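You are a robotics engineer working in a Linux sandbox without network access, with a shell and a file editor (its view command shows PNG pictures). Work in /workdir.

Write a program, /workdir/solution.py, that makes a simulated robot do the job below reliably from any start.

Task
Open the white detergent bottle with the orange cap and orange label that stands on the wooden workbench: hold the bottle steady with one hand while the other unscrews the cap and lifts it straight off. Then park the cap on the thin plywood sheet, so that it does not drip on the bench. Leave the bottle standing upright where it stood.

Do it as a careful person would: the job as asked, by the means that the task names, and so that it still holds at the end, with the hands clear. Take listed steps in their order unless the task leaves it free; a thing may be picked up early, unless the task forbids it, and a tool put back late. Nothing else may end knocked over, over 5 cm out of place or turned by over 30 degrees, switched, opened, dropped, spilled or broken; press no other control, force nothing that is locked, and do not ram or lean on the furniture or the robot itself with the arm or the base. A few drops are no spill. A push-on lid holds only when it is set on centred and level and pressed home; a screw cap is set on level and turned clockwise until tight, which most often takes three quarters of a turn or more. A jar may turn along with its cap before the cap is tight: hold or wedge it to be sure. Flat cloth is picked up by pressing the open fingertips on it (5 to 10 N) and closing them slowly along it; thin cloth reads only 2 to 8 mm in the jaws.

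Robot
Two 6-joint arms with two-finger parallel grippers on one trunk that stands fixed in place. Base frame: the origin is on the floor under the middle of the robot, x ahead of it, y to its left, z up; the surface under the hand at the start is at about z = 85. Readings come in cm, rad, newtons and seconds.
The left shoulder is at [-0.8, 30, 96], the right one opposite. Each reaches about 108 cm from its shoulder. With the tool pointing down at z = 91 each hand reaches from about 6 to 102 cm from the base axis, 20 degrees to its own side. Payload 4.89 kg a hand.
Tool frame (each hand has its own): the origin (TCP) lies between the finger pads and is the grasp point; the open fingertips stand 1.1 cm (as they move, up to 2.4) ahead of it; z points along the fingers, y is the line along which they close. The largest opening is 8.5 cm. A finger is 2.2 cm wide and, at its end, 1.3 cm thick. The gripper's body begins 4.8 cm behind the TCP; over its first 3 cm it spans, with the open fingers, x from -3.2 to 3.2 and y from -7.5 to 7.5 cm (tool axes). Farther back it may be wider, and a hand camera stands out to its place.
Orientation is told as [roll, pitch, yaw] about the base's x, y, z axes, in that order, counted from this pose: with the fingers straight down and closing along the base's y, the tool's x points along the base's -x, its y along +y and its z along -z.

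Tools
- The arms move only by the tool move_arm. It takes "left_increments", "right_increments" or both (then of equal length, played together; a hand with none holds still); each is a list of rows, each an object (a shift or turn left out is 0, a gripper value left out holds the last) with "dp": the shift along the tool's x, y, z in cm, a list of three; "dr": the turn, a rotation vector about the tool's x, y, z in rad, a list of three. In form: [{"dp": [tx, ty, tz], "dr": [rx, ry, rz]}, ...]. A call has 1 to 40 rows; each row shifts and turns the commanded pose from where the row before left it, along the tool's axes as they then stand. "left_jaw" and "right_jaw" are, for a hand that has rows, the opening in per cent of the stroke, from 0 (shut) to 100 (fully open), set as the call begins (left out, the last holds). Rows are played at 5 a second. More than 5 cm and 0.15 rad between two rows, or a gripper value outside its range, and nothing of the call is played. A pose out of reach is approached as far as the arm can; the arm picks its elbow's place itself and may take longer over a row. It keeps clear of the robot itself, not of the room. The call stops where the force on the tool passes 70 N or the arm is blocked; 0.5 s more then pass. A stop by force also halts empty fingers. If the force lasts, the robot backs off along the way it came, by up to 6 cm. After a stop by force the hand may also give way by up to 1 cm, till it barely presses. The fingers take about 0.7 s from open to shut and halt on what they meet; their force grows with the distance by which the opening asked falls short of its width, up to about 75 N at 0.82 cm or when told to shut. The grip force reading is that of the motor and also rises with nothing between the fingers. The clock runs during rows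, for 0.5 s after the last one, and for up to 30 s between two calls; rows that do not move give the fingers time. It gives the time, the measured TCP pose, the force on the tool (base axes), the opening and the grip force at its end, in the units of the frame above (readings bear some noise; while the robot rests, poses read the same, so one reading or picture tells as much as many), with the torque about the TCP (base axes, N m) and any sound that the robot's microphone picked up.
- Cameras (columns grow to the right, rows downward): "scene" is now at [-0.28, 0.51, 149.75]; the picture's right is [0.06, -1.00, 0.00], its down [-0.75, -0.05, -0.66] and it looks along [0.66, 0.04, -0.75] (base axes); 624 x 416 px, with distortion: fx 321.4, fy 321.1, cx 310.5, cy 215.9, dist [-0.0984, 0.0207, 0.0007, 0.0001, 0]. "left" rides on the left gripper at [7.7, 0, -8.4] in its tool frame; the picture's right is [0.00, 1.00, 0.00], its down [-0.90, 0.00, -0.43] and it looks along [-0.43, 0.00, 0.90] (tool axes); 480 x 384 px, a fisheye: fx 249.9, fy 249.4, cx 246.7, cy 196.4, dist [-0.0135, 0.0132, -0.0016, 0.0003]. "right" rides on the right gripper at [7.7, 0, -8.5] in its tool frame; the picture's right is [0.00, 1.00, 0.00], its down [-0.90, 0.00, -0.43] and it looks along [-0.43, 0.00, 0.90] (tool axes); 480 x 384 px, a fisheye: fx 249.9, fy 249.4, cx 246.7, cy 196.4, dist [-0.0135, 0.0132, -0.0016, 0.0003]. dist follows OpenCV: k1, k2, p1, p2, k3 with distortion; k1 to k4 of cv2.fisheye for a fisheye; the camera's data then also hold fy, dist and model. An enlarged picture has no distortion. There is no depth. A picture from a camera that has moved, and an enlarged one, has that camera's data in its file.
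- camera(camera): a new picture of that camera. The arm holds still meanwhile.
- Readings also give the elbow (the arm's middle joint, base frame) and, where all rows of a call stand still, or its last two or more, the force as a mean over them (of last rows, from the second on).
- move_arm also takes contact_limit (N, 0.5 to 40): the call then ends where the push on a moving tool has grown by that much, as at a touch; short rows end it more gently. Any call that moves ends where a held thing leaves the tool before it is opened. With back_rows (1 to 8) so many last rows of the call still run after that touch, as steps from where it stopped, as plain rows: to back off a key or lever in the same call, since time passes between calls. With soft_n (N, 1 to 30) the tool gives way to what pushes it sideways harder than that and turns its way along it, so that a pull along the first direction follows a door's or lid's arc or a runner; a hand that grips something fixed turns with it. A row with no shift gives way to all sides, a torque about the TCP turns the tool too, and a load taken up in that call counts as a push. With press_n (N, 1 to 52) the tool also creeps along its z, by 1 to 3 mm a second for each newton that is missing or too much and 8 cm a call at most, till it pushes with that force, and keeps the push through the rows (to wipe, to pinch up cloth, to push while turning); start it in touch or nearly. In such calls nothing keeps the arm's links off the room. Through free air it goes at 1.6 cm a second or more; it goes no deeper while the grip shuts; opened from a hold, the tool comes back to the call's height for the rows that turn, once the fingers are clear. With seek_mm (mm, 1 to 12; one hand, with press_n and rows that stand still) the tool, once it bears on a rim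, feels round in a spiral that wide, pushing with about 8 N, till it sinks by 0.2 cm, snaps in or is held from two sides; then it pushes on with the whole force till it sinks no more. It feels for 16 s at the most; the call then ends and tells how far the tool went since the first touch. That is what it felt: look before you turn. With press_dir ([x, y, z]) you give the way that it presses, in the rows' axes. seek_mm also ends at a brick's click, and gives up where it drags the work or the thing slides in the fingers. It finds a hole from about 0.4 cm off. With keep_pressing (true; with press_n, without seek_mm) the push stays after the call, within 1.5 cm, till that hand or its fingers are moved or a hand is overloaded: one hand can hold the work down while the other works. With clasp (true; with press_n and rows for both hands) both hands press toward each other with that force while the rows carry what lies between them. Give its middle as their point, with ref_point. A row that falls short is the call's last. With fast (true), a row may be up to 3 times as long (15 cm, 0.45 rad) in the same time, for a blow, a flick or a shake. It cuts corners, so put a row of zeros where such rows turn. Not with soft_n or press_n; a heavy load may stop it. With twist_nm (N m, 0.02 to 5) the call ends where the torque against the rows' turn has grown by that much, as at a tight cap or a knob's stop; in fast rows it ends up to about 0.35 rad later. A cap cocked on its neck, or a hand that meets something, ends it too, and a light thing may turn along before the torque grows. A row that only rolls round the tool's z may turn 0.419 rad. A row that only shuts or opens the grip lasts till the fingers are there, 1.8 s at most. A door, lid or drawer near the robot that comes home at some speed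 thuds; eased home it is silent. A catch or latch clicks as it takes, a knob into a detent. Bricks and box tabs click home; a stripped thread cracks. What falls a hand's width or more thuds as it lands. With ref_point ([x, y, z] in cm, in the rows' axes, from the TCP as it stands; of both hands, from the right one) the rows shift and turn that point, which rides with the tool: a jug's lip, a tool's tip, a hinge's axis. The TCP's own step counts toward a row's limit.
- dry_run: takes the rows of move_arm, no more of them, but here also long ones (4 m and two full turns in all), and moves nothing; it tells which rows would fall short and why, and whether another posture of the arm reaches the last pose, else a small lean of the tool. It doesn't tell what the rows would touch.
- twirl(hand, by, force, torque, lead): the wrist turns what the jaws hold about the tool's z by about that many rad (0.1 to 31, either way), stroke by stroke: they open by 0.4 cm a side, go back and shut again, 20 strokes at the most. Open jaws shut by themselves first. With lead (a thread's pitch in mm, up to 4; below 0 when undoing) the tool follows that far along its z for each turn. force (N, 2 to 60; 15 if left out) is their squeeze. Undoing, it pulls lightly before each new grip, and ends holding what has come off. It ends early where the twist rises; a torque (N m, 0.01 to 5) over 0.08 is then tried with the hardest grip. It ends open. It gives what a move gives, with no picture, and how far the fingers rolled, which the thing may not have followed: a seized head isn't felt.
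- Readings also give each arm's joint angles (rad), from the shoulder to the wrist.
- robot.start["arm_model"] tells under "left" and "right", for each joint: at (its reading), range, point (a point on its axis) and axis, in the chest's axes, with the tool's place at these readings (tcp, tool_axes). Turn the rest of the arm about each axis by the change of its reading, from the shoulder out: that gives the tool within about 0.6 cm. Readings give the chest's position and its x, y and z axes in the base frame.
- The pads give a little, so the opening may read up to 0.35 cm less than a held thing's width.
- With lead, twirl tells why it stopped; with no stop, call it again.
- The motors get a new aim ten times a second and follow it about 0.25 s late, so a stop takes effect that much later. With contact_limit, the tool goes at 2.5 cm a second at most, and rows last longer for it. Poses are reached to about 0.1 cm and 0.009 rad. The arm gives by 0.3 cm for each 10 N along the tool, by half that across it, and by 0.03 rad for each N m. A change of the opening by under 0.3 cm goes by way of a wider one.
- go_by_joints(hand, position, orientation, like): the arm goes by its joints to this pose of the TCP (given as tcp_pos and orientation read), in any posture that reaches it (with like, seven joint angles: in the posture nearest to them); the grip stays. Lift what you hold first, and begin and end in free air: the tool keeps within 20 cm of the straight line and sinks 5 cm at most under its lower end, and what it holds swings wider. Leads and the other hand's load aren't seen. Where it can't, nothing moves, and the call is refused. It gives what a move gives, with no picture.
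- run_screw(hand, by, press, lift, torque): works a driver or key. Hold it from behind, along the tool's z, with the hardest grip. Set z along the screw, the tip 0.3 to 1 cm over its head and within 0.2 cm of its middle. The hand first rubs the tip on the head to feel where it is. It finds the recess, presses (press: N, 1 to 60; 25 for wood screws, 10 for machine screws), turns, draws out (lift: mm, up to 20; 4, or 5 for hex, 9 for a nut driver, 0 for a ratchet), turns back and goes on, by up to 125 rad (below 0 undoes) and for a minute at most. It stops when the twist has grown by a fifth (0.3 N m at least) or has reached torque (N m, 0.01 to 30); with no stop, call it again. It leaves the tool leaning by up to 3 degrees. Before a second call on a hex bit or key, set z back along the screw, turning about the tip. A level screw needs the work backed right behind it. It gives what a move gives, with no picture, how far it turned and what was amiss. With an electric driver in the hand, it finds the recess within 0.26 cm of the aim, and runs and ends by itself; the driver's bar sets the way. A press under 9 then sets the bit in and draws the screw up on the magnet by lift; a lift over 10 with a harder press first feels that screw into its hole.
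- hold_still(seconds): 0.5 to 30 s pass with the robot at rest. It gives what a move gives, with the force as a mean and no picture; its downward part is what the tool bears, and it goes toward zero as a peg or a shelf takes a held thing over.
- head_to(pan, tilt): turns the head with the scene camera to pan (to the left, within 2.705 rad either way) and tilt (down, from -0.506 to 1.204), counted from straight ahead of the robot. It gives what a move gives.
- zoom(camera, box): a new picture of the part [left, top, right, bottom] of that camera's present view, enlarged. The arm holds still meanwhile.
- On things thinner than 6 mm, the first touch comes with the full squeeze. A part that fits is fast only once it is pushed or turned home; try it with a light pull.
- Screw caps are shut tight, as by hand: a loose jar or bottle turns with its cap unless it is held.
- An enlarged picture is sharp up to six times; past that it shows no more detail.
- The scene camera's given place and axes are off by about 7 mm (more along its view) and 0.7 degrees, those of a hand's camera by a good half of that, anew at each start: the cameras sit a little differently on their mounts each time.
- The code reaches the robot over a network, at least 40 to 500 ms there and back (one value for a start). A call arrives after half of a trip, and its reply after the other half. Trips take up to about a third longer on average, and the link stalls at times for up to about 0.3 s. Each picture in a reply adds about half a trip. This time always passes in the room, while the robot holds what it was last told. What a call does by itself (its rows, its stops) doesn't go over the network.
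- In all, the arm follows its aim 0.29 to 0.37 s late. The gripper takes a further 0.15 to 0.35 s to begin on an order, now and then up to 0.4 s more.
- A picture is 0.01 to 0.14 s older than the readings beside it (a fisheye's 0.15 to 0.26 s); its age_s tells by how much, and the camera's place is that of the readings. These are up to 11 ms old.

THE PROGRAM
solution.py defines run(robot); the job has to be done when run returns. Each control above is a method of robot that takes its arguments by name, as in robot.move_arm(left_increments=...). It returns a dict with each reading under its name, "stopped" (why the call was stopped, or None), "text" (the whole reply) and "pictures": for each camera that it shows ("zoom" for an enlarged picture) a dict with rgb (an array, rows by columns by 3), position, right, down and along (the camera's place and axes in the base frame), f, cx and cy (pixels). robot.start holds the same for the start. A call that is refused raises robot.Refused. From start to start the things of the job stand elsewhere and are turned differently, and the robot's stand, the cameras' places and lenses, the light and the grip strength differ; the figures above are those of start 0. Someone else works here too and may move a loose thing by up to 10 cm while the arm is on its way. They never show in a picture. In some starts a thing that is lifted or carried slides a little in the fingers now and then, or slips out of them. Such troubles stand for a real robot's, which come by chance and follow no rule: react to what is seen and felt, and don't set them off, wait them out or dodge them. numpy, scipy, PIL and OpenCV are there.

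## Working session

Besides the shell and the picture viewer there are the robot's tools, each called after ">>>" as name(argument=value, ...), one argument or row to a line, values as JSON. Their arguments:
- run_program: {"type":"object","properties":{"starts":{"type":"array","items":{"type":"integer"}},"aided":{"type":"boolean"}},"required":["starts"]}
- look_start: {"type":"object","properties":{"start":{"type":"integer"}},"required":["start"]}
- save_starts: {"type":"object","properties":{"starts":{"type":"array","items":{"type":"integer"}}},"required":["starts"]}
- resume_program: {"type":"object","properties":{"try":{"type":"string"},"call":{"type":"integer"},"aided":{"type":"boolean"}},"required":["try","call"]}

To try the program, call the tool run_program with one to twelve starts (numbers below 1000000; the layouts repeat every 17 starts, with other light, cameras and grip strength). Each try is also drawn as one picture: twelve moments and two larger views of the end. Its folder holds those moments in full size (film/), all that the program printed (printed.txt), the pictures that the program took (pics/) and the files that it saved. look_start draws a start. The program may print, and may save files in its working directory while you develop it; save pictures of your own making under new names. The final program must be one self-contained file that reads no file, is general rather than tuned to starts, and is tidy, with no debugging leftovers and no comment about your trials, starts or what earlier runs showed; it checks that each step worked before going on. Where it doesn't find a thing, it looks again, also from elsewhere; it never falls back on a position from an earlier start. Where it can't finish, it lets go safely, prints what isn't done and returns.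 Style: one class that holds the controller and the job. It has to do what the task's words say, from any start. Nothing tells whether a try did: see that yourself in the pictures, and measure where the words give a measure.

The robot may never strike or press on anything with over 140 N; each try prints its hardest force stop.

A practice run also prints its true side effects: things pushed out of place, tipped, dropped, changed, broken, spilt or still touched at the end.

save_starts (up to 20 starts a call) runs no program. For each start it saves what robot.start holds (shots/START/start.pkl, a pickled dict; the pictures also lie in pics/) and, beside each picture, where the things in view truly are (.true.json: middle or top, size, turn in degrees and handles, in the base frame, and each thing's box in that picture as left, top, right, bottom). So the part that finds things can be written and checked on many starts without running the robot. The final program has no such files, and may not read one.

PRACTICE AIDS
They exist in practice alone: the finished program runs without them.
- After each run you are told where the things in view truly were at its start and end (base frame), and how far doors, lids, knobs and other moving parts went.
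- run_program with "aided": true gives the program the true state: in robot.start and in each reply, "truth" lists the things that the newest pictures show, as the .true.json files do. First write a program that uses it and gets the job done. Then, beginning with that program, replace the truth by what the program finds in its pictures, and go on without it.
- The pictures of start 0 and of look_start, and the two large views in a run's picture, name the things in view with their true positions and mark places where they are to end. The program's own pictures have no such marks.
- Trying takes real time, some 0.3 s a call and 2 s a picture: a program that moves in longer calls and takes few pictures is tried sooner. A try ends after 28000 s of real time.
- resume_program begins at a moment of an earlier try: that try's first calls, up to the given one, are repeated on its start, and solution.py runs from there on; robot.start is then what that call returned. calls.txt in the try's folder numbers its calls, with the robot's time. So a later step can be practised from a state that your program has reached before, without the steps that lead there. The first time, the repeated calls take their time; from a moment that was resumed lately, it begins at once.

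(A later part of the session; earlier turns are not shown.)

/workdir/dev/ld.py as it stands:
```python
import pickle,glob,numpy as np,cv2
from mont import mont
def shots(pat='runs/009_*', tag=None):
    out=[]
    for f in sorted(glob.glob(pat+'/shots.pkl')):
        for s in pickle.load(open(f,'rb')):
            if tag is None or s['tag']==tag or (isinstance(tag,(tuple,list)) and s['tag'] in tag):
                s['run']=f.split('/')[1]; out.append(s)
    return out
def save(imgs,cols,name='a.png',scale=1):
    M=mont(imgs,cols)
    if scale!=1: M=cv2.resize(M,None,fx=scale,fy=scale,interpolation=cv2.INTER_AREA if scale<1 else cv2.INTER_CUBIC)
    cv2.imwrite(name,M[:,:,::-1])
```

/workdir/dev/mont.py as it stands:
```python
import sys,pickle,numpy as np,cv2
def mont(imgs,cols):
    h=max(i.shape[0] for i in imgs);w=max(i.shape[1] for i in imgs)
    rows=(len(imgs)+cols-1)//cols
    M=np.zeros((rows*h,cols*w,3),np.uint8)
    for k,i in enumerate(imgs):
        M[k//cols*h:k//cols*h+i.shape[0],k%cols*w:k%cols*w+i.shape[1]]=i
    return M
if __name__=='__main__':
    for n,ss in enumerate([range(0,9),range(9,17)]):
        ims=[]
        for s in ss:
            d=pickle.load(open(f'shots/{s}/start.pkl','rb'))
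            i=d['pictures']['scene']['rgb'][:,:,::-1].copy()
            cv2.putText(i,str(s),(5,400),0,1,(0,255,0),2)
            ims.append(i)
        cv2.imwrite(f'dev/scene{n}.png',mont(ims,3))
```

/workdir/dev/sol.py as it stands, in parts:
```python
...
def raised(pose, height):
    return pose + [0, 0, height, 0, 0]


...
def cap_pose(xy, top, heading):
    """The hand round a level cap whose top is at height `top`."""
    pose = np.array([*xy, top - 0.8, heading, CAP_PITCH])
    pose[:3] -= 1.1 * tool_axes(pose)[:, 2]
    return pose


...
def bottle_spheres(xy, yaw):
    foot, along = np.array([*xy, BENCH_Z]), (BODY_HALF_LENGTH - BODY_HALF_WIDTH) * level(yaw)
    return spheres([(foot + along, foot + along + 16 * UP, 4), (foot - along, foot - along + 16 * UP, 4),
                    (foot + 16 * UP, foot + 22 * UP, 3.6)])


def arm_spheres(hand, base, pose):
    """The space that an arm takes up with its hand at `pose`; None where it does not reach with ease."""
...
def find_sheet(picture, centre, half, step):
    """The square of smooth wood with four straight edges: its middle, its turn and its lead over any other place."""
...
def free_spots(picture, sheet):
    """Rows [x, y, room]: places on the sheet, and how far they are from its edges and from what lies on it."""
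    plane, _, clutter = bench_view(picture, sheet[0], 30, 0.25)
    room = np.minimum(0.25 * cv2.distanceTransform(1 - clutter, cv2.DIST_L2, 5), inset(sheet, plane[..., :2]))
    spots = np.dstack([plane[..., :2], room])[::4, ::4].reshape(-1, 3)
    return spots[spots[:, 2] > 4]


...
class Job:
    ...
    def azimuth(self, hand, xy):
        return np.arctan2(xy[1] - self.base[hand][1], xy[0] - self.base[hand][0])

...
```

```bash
        path = np.array(between([self.pose(CAPPER), goal], 1.5, 0.1))
        if low:
            path[:, 2] = goal[2]
        for pose in path:
            while not self.fits(CAPPER, [pose], obstacles, 1.5):
                pose[2] += 1
                if pose[2] > CAP_TOP + 20:
                    raise RuntimeError("there is no clear way past the bottle")
        path[:, 2] = maximum_filter1d(path[:, 2], 3)
        return [*path, goal]

    # -- looking

    def look(self, camera, box=None):
        if box is None:
            picture = dict(self.call("camera", camera=camera)["pictures"][camera])
        else:
            picture = dict(self.call("zoom", camera=camera, box=box)["pictures"]["zoom"])
        for key in ("position", "right", "down", "along"):
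            picture[key] = np.array(picture[key], float)
        if camera == CAPPER:
            picture["position"] += self.measured(CAPPER)[1] @ self.camera_shift
        return picture

    def search(self, finder):
        """With both hands at rest, look from one place after another until finder(camera, picture) gives something."""
        for camera, pan in (("scene", 0.0), (HOLDER, None), (CAPPER, None), ("scene", -0.6), ("scene", 0.6)):
            if camera == "scene":
                self.call("head_to", pan=pan, tilt=0.68)
            else:
                self.go(camera, lookout_pose(camera))
            found = finder(camera, self.look(camera))
            if camera != "scene":
                self.go(camera, rest_pose(camera))
            if found is not None:
                return found
        return None

    def see_sheet(self, camera, picture):
        """Find the sheet, make sure of it in an enlarged picture, and note its free spots."""
        guess = find_sheet(picture, np.array([85.0, 0.0]), 45, 0.4)[0]
        pixels = project(picture, grid(guess, 32, 8, SHEET_Z)).reshape(-1, 2).clip(0, picture["rgb"].shape[1::-1])
        if np.ptp(pixels, axis=0).min() < 40:
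            return None
        closer = self.look(camera, [int(v) for v in (*pixels.min(0), *pixels.max(0))])
        *sheet, lead = find_sheet(closer, guess, 15, 0.25)
        if lead < 0.45:
            return None
        self.sheet, self.spots = sheet, free_spots(closer, sheet)
        return sheet

    def see_loose_cap(self, camera, picture):
        """Where the cap lies on the bench, with the sheet found anew by the same camera."""
        for xy, bare in find_caps(picture, (75, 0), 65, 0.25, BENCH_Z):
            if bare > 0.6 and xy[0] > 30 and all(distance(xy, lead) > 5 for lead in self.false_leads):
                return xy if self.see_sheet(camera, picture) else None
        return None

    def cap_below(self, near, floor):
        """Where the hovering cap hand sees the cap, or None."""
        caps = [xy for xy, _ in find_caps(self.look(CAPPER), near, 14, 0.1, floor) if distance(xy, near) < 9]
        return caps[0] if caps else None

    def survey(self, xy):
        """Measure the bottle's place and turn from above. Returns whether that worked.

        The camera looks from two sides, which shows up the error of its mounting,
        and then from the first again, which shows whether the bottle has stayed put.
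        """
        for _ in range(6):
            azimuth = self.azimuth(CAPPER, xy)
            reachable = (s for s in (1.9, 2.2, 1.5) if self.fits(CAPPER, [view_pose(xy, azimuth + a) for a in (s, -s)]))
            spread = next(reachable, None)
            if spread is None:
                return False
            headings = azimuth + spread * np.array([1, -1, 1])
            pictures, middles, radii = [], [], []
            for heading in headings:
                self.go(CAPPER, view_pose(xy, heading))
                pictures.append(self.look(CAPPER))
                rim = find_cap_rim(pictures[-1], xy)
                if rim is None:
                    return False
                middles.append(rim[0])
                radii.append(rim[1])
                if distance(rim[0], xy) > (1.0 if len(middles) == 1 else 3.5):
                    break
            if len(middles) == 3 and distance(middles[0], middles[2]) < 0.2:
                break
            xy = middles[-1]
        else:
            return False
        yaw = find_body_yaw(pictures[1:], middles[1:])
        if yaw is None or not abs(np.mean(radii) - CAP_RADIUS) < 0.25:
            return False
        seen, turns = np.array(middles[1:]) @ [1, 1j], np.exp(1j * headings[1:])
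        error = (seen[1] - seen[0]) / (turns[1] - turns[0]) * turns[1]
        height = (pictures[-1]["position"][2] - CAP_TOP) * (CAP_RADIUS / np.mean(radii) - 1)
        self.camera_shift += self.measured(CAPPER)[1].T @ [-error.real, -error.imag, height]
        self.xy, self.yaw = middles[-1] - [error.real, error.imag], yaw
        return True

    # -- holding the bottle

    def take_hold(self):
        """Grip the bottle's body. Returns where the cap hand waits, and its stroke."""
        for _ in range(6):
            self.go(CAPPER, rest_pose(CAPPER))
            xy = self.search(lambda camera, picture: find_capped_bottle(picture))
            if xy is None:
                raise RuntimeError("the bottle was not found")
            if not self.survey(xy):
                continue
            self.open_jaw(CAPPER, CAP_OPENING)
            for way, wait, stroke in self.plans(self.yaw):
                self.go(CAPPER, wait)
                trial = self.robot.dry_run(**{HOLDER + "_increments": self.rows(HOLDER, way)})
                if not any("fall short" in key for key in trial):
                    if self.close_in(way):
                        return wait, stroke
                    self.back_out()
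                    break
            else:
                self.turn_within_reach()
        raise RuntimeError("the bottle could not be held")

    def close_in(self, way):
        """Follow `way` in short legs while the other hand's camera checks that the bottle stays put, then grip."""
        floor = CAP_TOP - CAP_HEIGHT
        first = self.cap_below(self.xy, floor)
        if first is None or distance(first, self.xy) > 1.0:
            return False
        self.trail = [rest_pose(HOLDER)]
        path = between(way, 1.5, 0.1)
        for leg in [way[:1]] + [path[k:k + 5] for k in range(0, len(path), 5)]:
            if self.move(HOLDER, *leg, **({"contact_limit": 3} if leg[-1][2] < CAP_TOP + 5 else {})):
                return False
            self.trail += leg
            seen = self.cap_below(self.xy, floor)
            if seen is None or distance(seen, first) > 0.5:
                return False
        self.set_jaw(HOLDER, 0)
        seen = self.cap_below(self.xy, floor)
        if not self.holds_bottle() or seen is None or distance(seen, first) > 1.2:
            return False
        self.xy = self.xy + seen - first
        return True

    def back_out(self):
        """Open the holding hand and take it back the way it came."""
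        if self.trail:
            self.open_jaw(HOLDER, 100)
            self.go(HOLDER, *self.trail[::-1])
            self.trail = []

    def turn_within_reach(self):
        """Turn the closed bottle where it stands, until the holding hand can get at its narrow side."""
        for angle in np.radians([15, -15, 25, -25, 40, -40, 55, -55, 70, -70, 90]):
            if next(self.plans(self.yaw + angle, margins=[2.5]), None):
                self.turn_bottle(angle, CAP_TOP)
                return
        raise RuntimeError("the bottle is out of the holding hand's reach")

    def turn_bottle(self, angle, top):
        headings = self.azimuth(CAPPER, self.xy) + np.linspace(-angle / 2, angle / 2, 12)
        arc = [cap_pose(self.xy, top, heading) for heading in headings]
        self.go(CAPPER, raised(arc[0], HOVER))
        if not self.move(CAPPER, arc[0], step=0.5, contact_limit=3):
            self.set_jaw(CAPPER, 0)
            if self.holds_cap():
                self.go(CAPPER, *arc, turn=0.05)
                self.turned += angle
                self.yaw += angle
        self.let_go_and_rise()

    # -- the cap

    def let_go_and_rise(self):
        self.open_jaw(CAPPER, CAP_OPENING)
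        pose = self.pose(CAPPER)
        height = (CAP_TOP if pose[2] > BENCH_Z + 10 else SHEET_Z + CAP_HEIGHT) + HOVER
        self.go(CAPPER, raised(pose, max(0, height - pose[2])), step=1)

    def unscrew(self, first, last):
        """Turn the cap stroke by stroke, rising with the thread, until it follows a light pull; then lift it off."""
        top = CAP_TOP
        self.go(CAPPER, cap_pose(self.xy, top + HOVER, first))
        self.go(CAPPER, cap_pose(self.xy, top, first), step=0.5, contact_limit=5)
        for _ in range(int(4 * np.pi / (last - first)) + 1):
            arc = [cap_pose(self.xy, top + THREAD_LEAD * a, first + a) for a in np.arange(0, last - first + 0.01, 0.1)]
            self.go(CAPPER, arc[0])
            self.set_jaw(CAPPER, 0)
            if not (self.holds_cap() and self.holds_bottle()):
                raise RuntimeError("a hand has lost its grip")
            self.go(CAPPER, *arc[1:6], turn=0.04)
            self.go(CAPPER, *arc[6:])
            top = min(top + THREAD_LEAD * (last - first), CAP_TOP + 0.5)
            turned = self.pose(CAPPER)
            self.go(CAPPER, raised(turned, 0.7), step=0.2)
            self.call("hold_still", seconds=0.5)
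            if self.holds_cap() and self.now[CAPPER + "_force"][2] > -3:
                caught = self.move(CAPPER, raised(turned, HOVER - 0.5), step=0.5, contact_limit=8)
                if not caught or not self.holds_cap():
                    self.cap_off = True
                    return
            if not self.holds_cap():
                self.open_jaw(CAPPER, CAP_OPENING)
            self.go(CAPPER, turned, step=0.5)
            self.open_jaw(CAPPER, CAP_OPENING)
            self.go(CAPPER, *arc[::-1], turn=0.14)
        raise RuntimeError("the cap does not come off")

    def open_bottle(self):
        self.cap_off = False
        wait, stroke = self.take_hold()
        self.unscrew(*stroke)
        if not self.holds_cap():
            self.let_go_and_rise()
        self.go(CAPPER, wait)
        self.back_out()

    def set_cap_down(self):
        """Carry the cap just above the bench, so that it cannot fall far, and lower it until it touches the sheet."""
        grip = self.parking_pose()
        reason = self.move(CAPPER, *self.route(raised(grip, 2.5), low=True), step=1.6)
        if not reason:
            self.move(CAPPER, raised(grip, -1.2), step=0.25, contact_limit=3)
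        if not self.holds_cap():
            print("The cap slipped out of the fingers.")
        elif reason or self.pose(CAPPER)[2] > grip[2] + 2:
            raise RuntimeError("the cap could not be brought down to the sheet")

    def pick_cap_up(self, xy):
        grip = self.grip_at(xy, BENCH_Z + 0.3)
        if grip is not None:
            self.go(CAPPER, *self.route(raised(grip, HOVER)), step=1.6)
            for _ in range(4):
                seen = self.cap_below(xy, BENCH_Z + 0.3)
                grip = None if seen is None else self.grip_at(seen, BENCH_Z + 0.3)
                if grip is None:
                    break
                if distance(seen, xy) < 0.4:
                    self.open_jaw(CAPPER, 90)
                    self.move(CAPPER, grip, step=0.5, contact_limit=3)
                    self.set_jaw(CAPPER, 0)
                    self.move(CAPPER, raised(self.pose(CAPPER), 2.5), step=0.5)
                    return
                xy = seen
                self.go(CAPPER, *self.route(raised(grip, HOVER)), step=1.6)
        self.false_leads.append(xy)

    def park_cap(self):
        """Set the cap on the sheet and look; wherever else it ends up, fetch it and try again."""
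        for _ in range(8):
            if self.holds_cap():
                self.set_cap_down()
            self.let_go_and_rise()
            self.go(CAPPER, *self.route(rest_pose(CAPPER)))
            xy = self.search(self.see_loose_cap)
            if xy is None:
                if self.search(lambda camera, picture: find_capped_bottle(picture)) is None:
                    raise RuntimeError("the cap is nowhere to be seen or out of reach")
                self.open_bottle()
            elif inset(self.sheet, xy) > CAP_RADIUS + 1:
                self.cap_parked = True
                return
            else:
                self.pick_cap_up(xy)
        raise RuntimeError("the cap does not stay on the sheet")

    # -- the whole

    def finish(self):
        """Undo any large turn of the bottle and check that it stands where it stood."""
        if abs(self.turned) > np.radians(26):
            self.turn_bottle(-self.turned, CAP_TOP - 0.3)
            self.go(CAPPER, rest_pose(CAPPER))
        if not self.search(lambda camera, picture: bottle_stands(picture, self.xy) or None):
            raise RuntimeError("the bottle is not seen standing in its place")

    def let_go_safely(self):
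        """Set down a loose cap that is still in the hand, open both hands and take them clear."""
        if self.cap_off and self.holds_cap():
            pose = self.pose(CAPPER)
            self.move(CAPPER, raised(pose, BENCH_Z + 1.5 - pose[2]), step=0.5, contact_limit=3)
        for step in (self.let_go_and_rise, self.back_out):
            try:
                step()
            except (RuntimeError, self.robot.Refused) as trouble:
                print(f"While letting go: {trouble}.")

    def run(self):
        try:
            for hand in SIDE:
                pose = self.pose(hand)
                self.go(hand, raised(pose, rest_pose(hand)[2] - pose[2]), rest_pose(hand))
            if self.search(self.see_sheet) is None:
                raise RuntimeError("the plywood sheet was not found")
            self.open_bottle()
            self.park_cap()
            self.finish()
            print("Done: the cap lies on the sheet and the open bottle stands in its place.")
        except (RuntimeError, self.robot.Refused) as trouble:
            self.let_go_safely()
            steps = (("opening the bottle", self.cap_off), ("parking the cap on the sheet", self.cap_parked),
                     ("the last check of the bottle", False))
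            print(f"Stopped because {trouble}. Not done: {', '.join(name for name, done in steps if not done)}.")


def run(robot):
    Job(robot).run()
E
cat > dev/logwrap.py <<'E'


import pickle
_shots = []
def _out(*a):
    np.set_printoptions(suppress=True, precision=2, linewidth=200)
    print(*a, file=open('log.txt', 'a'))
def _wrap(name, show):
    inner = getattr(Job, name)
    def f(self, *a, **k):
        r = inner(self, *a, **k)
        show(self, r, *a, **k)
        return r
    setattr(Job, name, f)
def _state(self, h):
    r = self.now
    return (h, 't', r['time_s'], self.pose(h), 'F', r[h + '_force'], 'Mz', r[h + '_moment'][2], 'gap', r[h + '_finger_gap'], r[h + '_finger_force'])
def _look(self, r, camera, box=None):
    import sys
    T = {t['name']: t for t in self.now.get('truth', [])}
    _shots.append(dict(r, tag=sys._getframe(2).f_code.co_name, cam=camera, box=box, truth=T, pose=self.pose('right')))
    if T: _out('   truth', *[(n[:3], T[n]['centre'], T[n]['yaw'], T[n]['tilt']) for n in ('detergent bottle', 'lid') if n in T])
_wrap('move', lambda self, r, h, *p, **k: _out(*_state(self, h), 'err %.2f' % distance(p[-1][:3], self.pose(h)[:3]), r, 'heard' in self.now['text'] and self.now['text'].split('heard')[1][:30] or ''))
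_wrap('set_jaw', lambda self, r, h, o: _out(*_state(self, h), 'jaw', o))
_wrap('look', _look)
_wrap('survey', lambda self, r, xy: _out('SURVEY', r, xy, self.xy, self.yaw and np.degrees(self.yaw), self.camera_shift))
_wrap('cap_below', lambda self, r, *a: _out('CAP BELOW', r))
_wrap('see_sheet', lambda self, r, c, p: _out('SHEET', c, r))
_wrap('see_loose_cap', lambda self, r, c, p: _out('LOOSE', c, r, r is not None and inset(self.sheet, r)))
_wrap('parking_pose', lambda self, r: _out('PARK', r, inset(self.sheet, r[:2])))
_wrap('close_in', lambda self, r, way: _out('CLOSE IN', r, self.xy))
_fs = find_sheet
def find_sheet(*a):
    r = _fs(*a); _out('find_sheet', r); return r
def run(robot):
    try:
        Job(robot).run()
    finally:
        pickle.dump(_shots, open('shots.pkl', 'wb'))
E
cd dev && cat > t4.py <<'E'
from ld import *; from sol import *
import time,json
np.set_printoptions(precision=2,suppress=True)
for s,z in zip(shots('runs/009_*','scene'),shots('runs/009_*','sheet')):
    T=np.array(s['truth']['detergent bottle']['centre'][:2]); c=np.array(s['truth']['plywood sheet']['centre'][:2])
    t0=time.time(); g=find_sheet(s,np.array([85.,0]),45,.4); t1=time.time(); f=find_sheet(z,g[0],15,.25); sp=free_spots(z,f[:2]); t2=time.time()
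    print(s['run'],find_capped_bottle(s)-T,bottle_stands(s,T),bottle_stands(s,T+[0,15]),g[0]-c,'%.2f'%g[2],f[0]-c,np.degrees(f[1]).round(),'%.2f'%f[2],len(sp),sp[:,2].max().round(1),'%.1f %.1f'%(t1-t0,t2-t1),find_caps(s,(75,0),65,.25,85))
S=shots('runs/009_*','view')
for a,b in zip(S[::2],S[1::2]):
    T=a['truth']['detergent bottle']; c=np.array(T['centre'][:2]); t0=time.time()
    R=[find_cap_rim(p,c+[5,5]) for p in (a,b)]
    print(a['run'],[(r[0]-c,round(r[1],2)) for r in R],(np.degrees(find_body_yaw([a,b],[r[0] for r in R]))-T['yaw']+90)%180-90,'%.1f'%(time.time()-t0))
for s in shots('runs/009_*','end'):
    if 'lid' not in s['truth']: continue
    T=np.array(s['truth']['detergent bottle']['centre'][:2]); c=np.array(s['truth']['lid']['centre'][:2]); t0=time.time()
    print(s['run'],find_capped_bottle(s),bottle_stands(s,T),[(x-c,round(b,2)) for x,b in find_caps(s,(75,0),65,.25,85)],'%.1f'%(time.time()-t0))
for s in shots('runs/009_*','parked'):
    if 'lid' not in s['truth']: continue
    c=np.array(s['truth']['lid']['centre'][:2]); t0=time.time()
    print(s['run'],[(x-c,round(b,2)) for x,b in find_caps(s,c,14,.1,85.3)],'%.1f'%(time.time()-t0))
E
python t4.py
```

```text
      1 stop stopped in row # (right hand): the arm was blocked (forearm on something outside); the commanded pose is now the measured one hardest press of base, trunk or arm so far: # N
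     10 stop stopped in row # (right hand): the force on the tool changed by as much as was asked; the commanded pose now lies on the row's line, as far along as the tool got stopped in row # (right hand): the force on the tool changed by as much as was asked;
      3 stop stopped in row # (right hand): the held thing left the tool; the commanded pose is now the measured one heard: thud
009_start1 [-1.9  0.2] True False [-0.51  0.42] 0.76 [-1.23  0.22] 16.0 1.05 514 10.5 2.6 2.4 [(array([ 93.39, -33.95]), np.float64(0.8950930626057529))]
009_start12 [-1.5  0.9] True False [-0.58  1.46] 0.42 [-1.16  0.78] 16.0 0.91 324 9.8 2.4 2.2 [(array([85.17,  5.98]), np.float64(0.8396396396396396))]
009_start13 [-0.3  0.7] True False [0.8  0.98] 0.70 [0.32 0.83] 16.0 0.93 511 10.6 2.3 2.1 [(array([114.19, -49.43]), np.float64(0.8964401294498382))]
009_start14 [-0.9  0.9] True False [1.14 0.47] 0.75 [1.   0.96] 16.0 0.95 511 10.3 2.4 2.2 [(array([ 57.82, -48.9 ]), np.float64(0.35523114355231145))]
009_start16 [ 0.5 -0.9] True False [ 0.25 -1.55] 0.61 [ 0.01 -1.62] 16.0 0.88 515 10.6 2.3 2.4 [(array([ 56.05, -30.05]), np.float64(0.3488372093023256))]
009_start3 [ 0.7 -1.4] True False [ 1.19 -1.05] 0.70 [ 0.47 -1.25] 16.0 0.99 514 10.6 2.6 2.9 [(array([100.74, -48.92]), np.float64(0.8892508143322475))]
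009_start4 [ 2.9 -1. ] True False [ 4.15 -0.66] 0.55 [ 3.74 -1.04] 16.0 0.85 515 10.6 2.9 2.5 [(array([119.17, -46.52]), np.float64(0.9064976228209192))]
009_start5 [-0.1  0.8] True False [1.79 1.09] 0.70 [1.17 1.43] 16.0 0.97 510 10.5 2.4 2.4 [(array([ 55.33, -12.05]), np.float64(0.6103603603603603)), (array([ 79.22, -16.12]), np.float64(0.8296703296703297))]
009_start6 [-1.1  1.3] True False [-1.72  0.31] 0.75 [-2.04  0.48] 16.0 1.07 518 10.5 2.6 2.1 [(array([ 75.34, -44.35]), np.float64(0.8440366972477065))]
009_start7 [-0.3 -0.8] True False [ 1.79 -1.1 ] 0.64 [ 0.69 -0.86] 14.0 0.89 523 10.6 2.4 2.2 [(array([ 99.72, -51.27]), np.float64(0.857379767827529))]
009_start8 [-0.4  2.4] True False [0.8  2.96] 0.79 [0.8  2.96] 16.0 1.04 513 10.3 2.2 2.1 [(array([ 86.96, -30.23]), np.float64(0.8987783595113438))]
009_start9 [-1.2  0.4] True False [0.2 0.1] 0.79 [-0.76 -0.17] 16.0 0.98 517 10.6 2.5 2.1 [(array([ 82.59, -27.57]), np.float64(0.9139414802065404))]
009_start1 [(array([-0.15, -0.82]), np.float64(1.91)), (array([-0.57,  0.67]), np.float64(1.89))] 1.0 0.7
009_start12 [(array([-0.12,  0.5 ]), np.float64(1.95)), (array([ 0.23, -0.24]), np.float64(1.97))] 0.0 1.0
009_start13 [(array([-0.05, -0.07]), np.float64(1.87)), (array([-0.1 , -0.01]), np.float64(1.86))] 0.0 0.7
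009_start14 [(array([ 0.19, -0.37]), np.float64(1.83)), (array([-0.15,  0.17]), np.float64(1.83))] 0.0 0.7
009_start16 [(array([0.12, 0.03]), np.float64(1.95)), (array([ 0.05, -0.06]), np.float64(1.95))] 0.0 1.0
009_start3 [(array([ 0.04, -0.57]), np.float64(1.83)), (array([-0.54,  0.37]), np.float64(1.84))] 1.0 0.8
009_start4 [(array([ 0.01, -0.15]), np.float64(1.91)), (array([-0.07,  0.01]), np.float64(1.9))] 0.0 0.7
009_start5 [(array([0.1 , 0.24]), np.float64(1.9)), (array([-0.03, -0.12]), np.float64(1.91))] 1.0 0.7
009_start6 [(array([-0.16,  0.05]), np.float64(1.9)), (array([0.06, 0.01]), np.float64(1.9))] 0.0 0.7
009_start7 [(array([-0.41,  0.6 ]), np.float64(1.96)), (array([ 0.68, -0.03]), np.float64(1.93))] 0.0 0.7
009_start8 [(array([-0.05, -0.07]), np.float64(1.9)), (array([0.07, 0.25]), np.float64(1.9))] 0.0 0.7
009_start9 [(array([ 0.49, -0.22]), np.float64(1.93)), (array([-0.37, -0.27]), np.float64(1.93))] 0.0 0.8
009_start1 [53.8  3.2] True [(array([-0.75,  0.27]), np.float64(1.0))] 0.3
009_start12 None True [(array([-0.57,  1.13]), np.float64(0.83))] 0.3
009_start13 [57.8  6.8] True [(array([0.74, 0.94]), np.float64(1.0))] 0.7
009_start14 [ 46.2 -11.2] True [(array([0.25, 0.64]), np.float64(1.0)), (array([-12.03, -31.86]), np.float64(0.34))] 0.4
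009_start16 [54.6  5.6] True [(array([ 0.71, -1.02]), np.float64(1.0)), (array([-27.4 , -39.59]), np.float64(0.35))] 0.4
009_start3 [ 41.8 -12.4] True [(array([ 0.95, -1.34]), np.float64(1.0))] 0.3
009_start4 [59.8  6. ] True [(array([ 3.72, -0.4 ]), np.float64(1.0))] 0.3
009_start5 [55.4  3.6] True [(array([1.54, 1.35]), np.float64(1.0)), (array([-28.04, -16.42]), np.float64(0.62))] 0.3
009_start6 [34.2 11.2] True [(array([-0.91,  0.21]), np.float64(1.0))] 0.5
009_start7 [55.  6.] True [(array([ 1.15, -0.41]), np.float64(1.0))] 0.3
009_start8 [58.2  4.8] True [(array([0.6 , 2.94]), np.float64(1.0))] 0.3
009_start1 [(array([0.99, 0.6 ]), np.float64(1.0))] 0.1
009_start12 [(array([-0.1 , -0.02]), np.float64(1.0))] 0.1
009_start13 [(array([0.02, 0.04]), np.float64(1.0))] 0.1
009_start14 [] 0.0
009_start16 [(array([0.3, 0.2]), np.float64(1.0))] 0.1
009_start3 [] 0.0
009_start4 [(array([0.28, 0.11]), np.float64(1.0))] 0.1
009_start5 [(array([-0.15,  0.17]), np.float64(1.0))] 0.1
009_start6 [] 0.0
009_start7 [(array([ 0.15, -0.44]), np.float64(1.0))] 0.1
009_start8 [(array([0.46, 0.05]), np.float64(1.0))] 0.1
```

```bash
cd /workdir && grep -B6 -A3 "forearm on something" runs/009_*/log.txt | cut -c1-330; cat runs/009_start12/printed.txt | cut -c1-400
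```

```text
runs/009_start8/log.txt-left t 89.3 [ 55.63 -20.92  97.57  -0.59   0.35]  F [-0.4, 0.9, 0.4] Mz 0.0 gap 8.48 0.1 stop None 
runs/009_start8/log.txt-left t 93.4 [ 42.17 -12.1   97.48  -0.59   0.34] err 0.09 F [0.5, 0.0, -0.8] Mz -0.02 gap 8.48 0.1 stop None 
runs/009_start8/log.txt-left t 100.1 [ 33.09  41.86 127.26  -0.     1.57] err 0.31 F [-0.1, -0.3, 0.4] Mz 0.01 gap 8.48 0.1 stop None 
runs/009_start8/log.txt-   truth sheet2 ('det', [57.0, -22.0, 97.4], 147.0, 0) ('lid', [57.1, -22.0, 115.9], 108.0, 1) ('ply', [96.3, 10.7, 85.1], -74.0, 0)
runs/009_start8/log.txt-right t 106.8 [88.03  4.44 93.24  0.51  1.22] err 0.09 F [0.7, 0.6, 0.3] Mz 0.02 gap 3.93 68.1 stop None 
runs/009_start8/log.txt-   truth hover ('det', [57.0, -22.0, 97.4], 147.0, 0) ('lid', [88.3, 4.6, 91.8], 33.0, 1) ('ply', [96.3, 10.7, 85.1], -74.0, 0)
runs/009_start8/log.txt:right t 112.0 [88.62  4.52 92.16  0.51  1.2 ] err 5.46 F [-0.4, -0.6, 0.4] Mz 0.02 gap 3.93 68.0 stop stopped in row 19 (right hand): the arm was blocked (forearm on something outside); the commanded pose is now the measured one hardest press of base, trunk or arm so far: 78 N
runs/009_start8/log.txt-stops so far: 1
runs/009_start8/log.txt:stopped in row 19 (right hand): the arm was blocked (forearm on something outside); the commanded pose is now the measured one
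runs/009_start8/log.txt-   truth down ('det', [57.0, -22.0, 97.4], 147.0, 0) ('lid', [88.9, 4.7, 90.8], 33.0, 1) ('ply', [96.3, 10.7, 85.1], -74.0, 0)
runs/009_start8/log.txt-right t 113.6 [88.63  4.52 92.14  0.51  1.2 ]  F [0.0, -0.8, -0.3] Mz 0.0 gap 5.96 0.2 stop None hardest press of base, trunk or arm so far: 78 N
runs/009_start8/log.txt-stops so far: 1
```

```bash
cd /workdir/dev && python - <<'E'
from sol import *
import json,pickle
np.set_printoptions(precision=1,suppress=True)
B=bottle_spheres(np.array([57,-22.]),np.radians(147))
for z in (93.24,92.16,88):
    a=arm_spheres('right',np.array([6,-42,96.]),np.array([88.3,4.5,z,.51,1.22]))
    g=cdist(a[:,:3],B[:,:3])-a[:,3:]-B[:,3]; i,k=np.unravel_index(g.argmin(),g.shape); print(z,g.min().round(2),a[i],B[k])
class R: pass
r=R();r.start=pickle.load(open(f'shots/0/start.pkl','rb'))
j=Job(r)
for s in range(17):
    T=json.load(open(f'shots/{s}/pics/000_scene.true.json'))['things']
    xy=np.array(T[0]['centre'][:2]); sh=np.array([x for x in T if x['name'].startswith('ply')][0]['centre'][:2])
    B=bottle_spheres(xy,np.radians(T[0]['yaw'])); spot=sh+[-8,-6]; o=[]
    for aside in (0,-.6,.6,-1.2,1.2):
        a=arm_spheres('right',j.base['right'],cap_pose(spot,87.7,j.azimuth('right',spot)+aside))
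        o.append(None if a is None else float((cdist(a[:,:3],B[:,:3])-a[:,3:]-B[:,3]).min().round(1)))
    print(s,xy,spot,o)
E
```

```text
93.24 -1.03 [ 58.7 -22.2 114.9   5.5] [ 57.  -22.  107.    3.6]
92.16 -1.64 [ 58.8 -22.2 114.2   5.5] [ 57.  -22.  107.    3.6]
88 -4.03 [ 59.  -22.1 111.6   5.5] [ 57.  -22.  107.    3.6]
0 [ 59.9 -26.6] [83.3 14.7] [2.9, 5.7, -0.0, None, None]
1 [ 62.5 -22.2] [83.3  4.6] [-4.2, -1.4, -4.0, 0.8, -3.0]
2 [ 72.  -27.9] [88.3  4.6] [1.1, 5.0, -2.0, None, None]
3 [ 64.3 -30.2] [78.3 14.7] [9.5, 12.8, 6.6, 14.6, 4.9]
4 [ 74.9 -29.4] [88.3  9.7] [6.5, None, 3.3, None, None]
5 [ 51.1 -11.2] [83.3  4.6] [4.6, 1.7, 7.5, -0.5, 6.3]
6 [ 50.1 -30.1] [78.3  4.7] [2.4, 4.5, 1.7, 5.9, 1.5]
7 [ 64.9 -32.4] [83.3  9.7] [7.5, 10.8, 4.5, 12.1, None]
8 [ 57. -22.] [88.3  4.7] [-4.0, -4.1, -3.0, None, None]
9 [ 54.2 -18. ] [83.3  9.7] [-3.0, -3.3, -1.5, -4.6, None]
10 [ 60.2 -29.5] [83.3 14.7] [5.5, 8.2, 2.6, None, None]
11 [55.3 -5. ] [88.3  4.7] [5.0, 5.1, 8.3, None, None]
12 [56.5  3.1] [78.3  9.6] [-3.1, -5.6, 1.3, -1.9, 5.6]
13 [ 74.5 -32.7] [88.3  9.6] [9.0, 12.3, 5.9, None, None]
14 [ 51.9 -46.1] [83.3  4.6] [14.2, 16.2, 12.0, 15.6, 9.4]
15 [ 61.5 -21.4] [78.3  9.6] [-1.8, 1.5, -3.4, 4.1, -2.8]
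16 [ 49.7 -27.1] [83.3  9.7] [0.3, 1.4, -1.2, 0.3, None]
```

View /workdir/runs/009_start8/film.png

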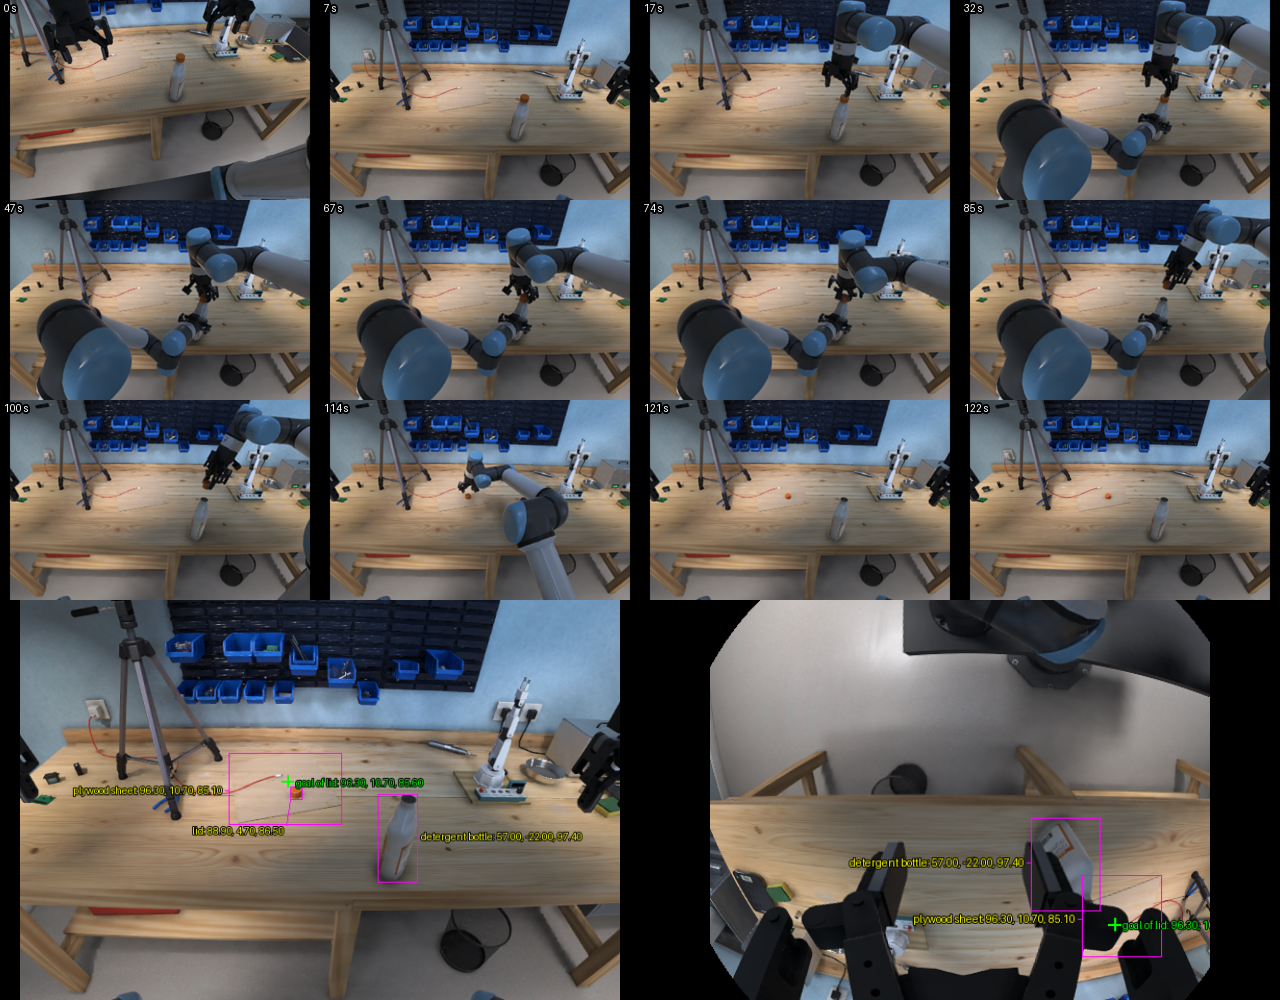

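```bash
cd /workdir && for s in 1 9 12 16; do echo == $s; grep -A9 "truth sheet2" runs/009_start$s/log.txt | cut -c1-170; done; cd dev; python - <<'E'
from sol import *
import json,pickle
np.set_printoptions(precision=1,suppress=True)
for xy,yaw,p in (((62.5,-22.2),131,(83.3,4.6)),((56.5,3.1),16,(78.3,9.6))):
    B=bottle_spheres(np.array(xy),np.radians(yaw)); p=np.array(p)
    a=arm_spheres('right',np.array([6,-42,96.]),cap_pose(p,87.7,np.arctan2(p[1]+42,p[0]-6)))
    g=cdist(a[:,:3],B[:,:3])-a[:,3:]-B[:,3]; i,k=np.unravel_index(g.argmin(),g.shape); print(g.min().round(2),i,a[i-3:i+4],B[k])
st=pickle.load(open('shots/0/start.pkl','rb')); print(st['arm_model']['right'])
E
```

```text
== 1
   truth sheet2 ('det', [62.5, -22.2, 97.4], 132.0, 0) ('lid', [62.5, -22.3, 115.8], 93.0, 0) ('ply', [91.3, 10.6, 85.1], -74.0, 0)
right t 107.1 [82.8   4.48 93.58  0.55  1.22] err 0.40 F [-0.2, -0.8, 0.8] Mz -0.01 gap 3.93 70.3 stop None 
   truth hover ('det', [62.5, -22.2, 97.4], 132.0, 0) ('lid', [83.1, 4.6, 92.1], 25.0, 0) ('ply', [91.3, 10.6, 85.1], -74.0, 0)
right t 112.9 [83.16  4.31 87.93  0.54  1.22] err 1.21 F [0.1, 1.1, 1.4] Mz 0.01 gap 3.93 70.1 stop stopped in row 25 (right hand): the force on the tool changed by as mu
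   truth down ('det', [61.8, -23.5, 97.6], 132.0, 7) ('lid', [83.4, 4.5, 86.5], 25.0, 0) ('ply', [91.3, 10.6, 85.1], -74.0, 0)
right t 114.5 [83.16  4.32 87.93  0.55  1.22]  F [-0.4, -0.3, -0.5] Mz -0.03 gap 5.98 0.0 stop None 
right t 116.5 [82.95  4.52 93.24  0.55  1.22] err 0.12 F [0.0, 0.3, 0.1] Mz -0.04 gap 5.98 0.0 stop None 
   truth parked ('det', [62.5, -22.2, 97.4], 132.0, 0) ('lid', [83.4, 4.5, 86.5], 25.0, 0) ('ply', [91.3, 10.6, 85.1], -74.0, 0)
right t 123.1 [ 32.92 -41.97 127.48  -0.     1.57] err 0.49 F [0.0, -1.0, 0.1] Mz -0.02 gap 5.98 0.0 stop None 
   truth end ('det', [62.5, -22.2, 97.4], 132.0, 0) ('lid', [83.4, 4.5, 86.5], 25.0, 0) ('ply', [91.3, 10.6, 85.1], -74.0, 0)
== 9
== 12
   truth sheet2 ('det', [56.5, 3.1, 97.4], -165.0, 0) ('lid', [56.5, 3.0, 116.0], 155.0, 0) ('ply', [86.3, 15.6, 85.1], -74.0, 0)
right t 107.0 [77.95  9.19 93.3   0.62  1.22] err 0.21 F [-0.6, 0.3, -0.6] Mz -0.02 gap 3.93 81.0 stop None 
   truth hover ('det', [56.4, 3.4, 97.5], -165.0, 1) ('lid', [78.3, 9.4, 91.8], 69.0, 0) ('ply', [86.3, 15.6, 85.1], -74.0, 0)
right t 112.6 [78.06  9.26 87.95  0.62  1.22] err 1.22 F [0.3, -0.2, 1.0] Mz -0.01 gap 3.93 80.6 stop stopped in row 25 (right hand): the force on the tool changed by as 
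   truth down ('det', [56.2, 4.1, 97.5], -165.0, 5) ('lid', [78.4, 9.5, 86.5], 69.0, 0) ('ply', [86.3, 15.6, 85.1], -74.0, 0)
right t 114.3 [78.06  9.26 87.95  0.62  1.22]  F [-0.3, 0.3, 0.4] Mz 0.0 gap 5.98 0.1 stop None 
right t 116.3 [78.01  9.4  93.21  0.62  1.22] err 0.03 F [0.6, -0.2, -0.1] Mz 0.02 gap 5.98 0.0 stop None 
   truth parked ('det', [56.5, 3.3, 97.4], -164.0, 1) ('lid', [78.3, 9.5, 86.5], 69.0, 0) ('ply', [86.3, 15.6, 85.1], -74.0, 0)
right t 123.2 [ 33.17 -42.12 127.13   0.     1.57] err 0.25 F [0.3, -0.1, -0.6] Mz 0.0 gap 5.98 0.1 stop None 
   truth end ('det', [56.5, 3.1, 97.4], -164.0, 0) ('lid', [78.3, 9.5, 86.5], 69.0, 0) ('ply', [86.3, 15.6, 85.1], -74.0, 0)
== 16
   truth sheet2 ('det', [49.7, -27.1, 97.4], -173.0, 0) ('lid', [49.6, -27.0, 116.0], -11.0, 0) ('ply', [91.3, 15.7, 85.1], -74.0, 0)
right t 116.8 [83.13  9.32 93.24  0.58  1.23] err 0.22 F [0.9, -0.4, 0.0] Mz 0.02 gap 3.93 71.6 stop None 
   truth hover ('det', [49.7, -27.1, 97.4], -173.0, 0) ('lid', [83.4, 9.5, 91.8], 83.0, 0) ('ply', [91.3, 15.7, 85.1], -74.0, 0)
right t 122.7 [83.08  9.41 87.9   0.59  1.22] err 1.17 F [-0.6, 0.7, 0.8] Mz 0.02 gap 3.93 72.0 stop stopped in row 24 (right hand): the force on the tool changed by as m
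   truth down ('det', [49.7, -27.1, 97.4], -173.0, 0) ('lid', [83.3, 9.6, 86.5], 83.0, 0) ('ply', [91.3, 15.7, 85.1], -74.0, 0)
right t 124.7 [83.08  9.4  87.9   0.59  1.22]  F [0.1, 0.3, 1.2] Mz -0.02 gap 5.98 0.1 stop None 
right t 126.8 [82.97  9.52 93.14  0.59  1.22] err 0.10 F [-0.1, 0.1, -0.1] Mz 0.01 gap 5.98 0.0 stop None 
   truth parked ('det', [49.7, -27.1, 97.4], -173.0, 0) ('lid', [83.4, 9.6, 86.5], 83.0, 0) ('ply', [91.3, 15.7, 85.1], -74.0, 0)
right t 134.0 [ 33.31 -41.96 127.15   0.01   1.57] err 0.35 F [0.3, 0.5, 0.5] Mz 0.01 gap 5.98 0.1 stop None 
   truth end ('det', [49.7, -27.1, 97.4], -173.0, 0) ('lid', [83.4, 9.6, 86.5], 83.0, 0) ('ply', [91.3, 15.7, 85.1], -74.0, 0)
-4.18 47 [[ 55.  -22.6 114.2   5.5]
 [ 57.5 -21.6 113.2   5.5]
 [ 59.9 -20.6 112.2   5.5]
 [ 62.3 -19.7 111.2   5.5]
 [ 64.8 -18.7 110.2   5.5]
 [ 67.2 -17.7 109.3   5.5]
 [ 69.6 -16.8 108.3   5.5]] [ 62.5 -22.2 107.    3.6]
-3.14 57 [[ 65.   -4.2 107.3   5.3]
 [ 63.9  -1.8 107.3   5.3]
 [ 62.8   0.5 107.3   5.3]
 [ 61.1  -0.4 106.6   5.3]
 [ 63.6   0.9 107.6   5.3]
 [ 66.2   2.1 108.6   5.3]
 [ 68.7   3.3 109.7   5.3]] [ 56.5   3.1 107.    3.6]
{'at': [-0.11903, -0.20508, 0.0, 1.40255, 1.19782, 1.57045, -0.11868], 'range': [[-2.96706, 2.96706], [-1.65806, 1.95477], [0.0, 0.0], [0.03491, 2.86234], [-1.15192, 4.76475], [-2.96706, 2.96706], [-3.05433, 3.05433]], 'point': [[6.0, -42.0, 0.0], [7.64, -28.3, 0.0], [7.64, -28.3, 0.0], [-2.51, -40.28, 41.61], [33.73, -44.61, 55.9], [35.24, -32.0, 55.9], [45.17, -33.19, 45.91]], 'axis': [[0.0, 0.0, 1.0], [0.1187, 0.9929, 0.0], [0.0, 0.0, 0.0], [0.1187, 0.9929, 0.0], [-0.1187, -0.9929, 0.0], [-0.9929, 0.1187, -0.0003], [0.0003, 0.0003, -1.0]], 'slides': [False, False, False, False, False, False, False], 'tcp': [45.18, -33.18, 31.7], 'tool_axes':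 [[-1.0, 0.0004, -0.0003], [0.0004, 1.0, 0.0003], [0.0003, 0.0003, -1.0]]}
```

```bash
cd /workdir/dev && cat > t5.py <<'E'
from sol import *
from ld import shots
import json,pickle,sys
np.set_printoptions(precision=1,suppress=True)
z=shots('runs/009_start13','sheet')[0]; c=np.array(z['truth']['plywood sheet']['centre'][:2])
f=find_sheet(z,c,15,.25); SP=free_spots(z,f[:2]); SP[:,:2]-=f[0]
SP=SP[(np.round(SP[:,0]-SP[0,0])%2==0)&(np.round(SP[:,1]-SP[0,1])%2==0)]
base=np.array([6,-42,96.])
def pose(spot,h,pitch):
    p=cap_pose(spot,87.7,h); p[4]=np.radians(pitch); p[2]+=0.5*abs(pitch-70)/20; return p
def best(xy,yaw,sh,room,pitch):
    B=bottle_spheres(xy,yaw); b=(-9,)
    for s in SP[SP[:,2]>room]:
        spot=sh+s[:2]; az=np.arctan2(*(spot-base[:2])[::-1])
        for aside in np.linspace(-2.1,2.1,15):
            p=pose(spot,az+aside,pitch)
            a=arm_spheres('right',base,p)
            if a is None or arm_spheres('right',base,raised(p,3)) is None: continue
            g=(cdist(a[:,:3],B[:,:3])-a[:,3:]-B[:,3]).min()
            if g>b[0]: b=(g,s[0],s[1],aside)
    return b
if __name__=='__main__':
  for s in map(int,sys.argv[1:]):
    T=json.load(open(f'shots/{s}/pics/000_scene.true.json'))['things']
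    xy=np.array(T[0]['centre'][:2]); sh=np.array([x for x in T if x['name'].startswith('ply')][0]['centre'][:2])
    print(s,xy,sh,*['r%d p%d %s'%(r,p,np.array(best(xy,np.radians(T[0]['yaw']),sh,r,p))) for r,p in((8,70),(6,70),(4,70),(6,55),(6,85))],flush=True)
E
python t5.py 0 1 2 4 5 6 > /tmp/a.txt & python t5.py 8 9 11 12 15 16 > /tmp/b.txt; wait; cat /tmp/a.txt /tmp/b.txt
```

```text
0 [ 59.9 -26.6] [91.3 20.7] r8 p70 [ 5.9 -8.  -5.  -0.6] r6 p70 [  7.6 -10.   -3.   -0.6] r4 p70 [  9.9 -14.    3.   -0.3] r6 p55 [ 11.9 -12.    5.   -0.6] r6 p85 [-9]
1 [ 62.5 -22.2] [91.3 10.6] r8 p70 [  5.5 -10.    5.   -0.9] r6 p70 [  7.2 -12.    7.   -0.9] r4 p70 [  9.9 -16.    9.   -0.9] r6 p55 [  9.6 -12.    5.   -1.2] r6 p85 [  0.2 -10.   -1.   -0.6]
2 [ 72.  -27.9] [96.3 10.6] r8 p70 [  9.2 -10.    3.   -0.3] r6 p70 [ 11.6 -12.    3.   -0.6] r4 p70 [ 16.3 -16.    9.   -0.6] r6 p55 [ 16.4 -12.    5.   -0.9] r6 p85 [-9]
4 [ 74.9 -29.4] [96.3 15.7] r8 p70 [ 8.6 -8.  -5.  -0.3] r6 p70 [ 11.1 -10.   -5.   -0.6] r4 p70 [ 15.1 -14.    3.   -0.3] r6 p55 [ 18.4 -12.    5.   -0.6] r6 p85 [-9]
5 [ 51.1 -11.2] [91.3 10.6] r8 p70 [  9.6  -6.  -11.    0.9] r6 p70 [ 10.6  -6.  -13.    0.9] r4 p70 [ 11.6  -6.  -15.    0.9] r6 p55 [ 10.4  -6.  -13.    0.9] r6 p85 [  8.6  -6.  -13.    0. ]
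6 [ 50.1 -30.1] [86.3 10.7] r8 p70 [  8.6 -10.    5.   -0.9] r6 p70 [  9.9 -12.    7.   -0.9] r4 p70 [ 12.1 -16.    9.   -0.9] r6 p55 [ 11.8 -12.    7.   -0.9] r6 p85 [  6.8 -12.    5.   -0.6]
8 [ 57. -22.] [96.3 10.7] r8 p70 [ -0.1  -6.  -11.    0.9] r6 p70 [  1.2  -6.  -13.    0.9] r4 p70 [  3.3 -16.    9.   -0.6] r6 p55 [  4.2  -6.  -13.    1.2] r6 p85 [-9]
9 [ 54.2 -18. ] [91.3 15.7] r8 p70 [  1.6  -6.  -11.    0.9] r6 p70 [  2.9  -6.  -13.    0.9] r4 p70 [  4.5  -8.  -15.    1.2] r6 p55 [  5.7  -6.  -13.    1.2] r6 p85 [ -0.6  -6.  -13.    0.3]
11 [55.3 -5. ] [96.3 10.7] r8 p70 [ 10.3  -6.  -11.    0.6] r6 p70 [ 11.4  -6.  -13.    0.9] r4 p70 [ 12.5  -6.  -15.    0.9] r6 p55 [ 13.3  -6.  -13.    0.9] r6 p85 [-9]
12 [56.5  3.1] [86.3 15.6] r8 p70 [11.3 -2.  -9.   1.2] r6 p70 [ 12.6   2.  -11.    0.9] r4 p70 [ 14.2   0.  -13.    1.2] r6 p55 [ 15.9   0.  -11.    1.2] r6 p85 [  8.2  -6.  -13.    2.1]
15 [ 61.5 -21.4] [86.3 15.6] r8 p70 [  8.6 -10.    5.   -0.9] r6 p70 [ 10.2 -12.    7.   -0.9] r4 p70 [ 12.9 -16.    9.   -0.9] r6 p55 [ 13.  -12.    7.   -1.2] r6 p85 [  5.3 -12.    3.   -0.3]
16 [ 49.7 -27.1] [91.3 15.7] r8 p70 [  2.3 -10.    3.   -0.3] r6 p70 [  4.2 -12.    3.   -0.6] r4 p70 [  5.9 -16.    9.   -0.6] r6 p55 [  6.6 -12.    3.   -0.9] r6 p85 [ -1.   -8.  -11.   -0.3]
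```

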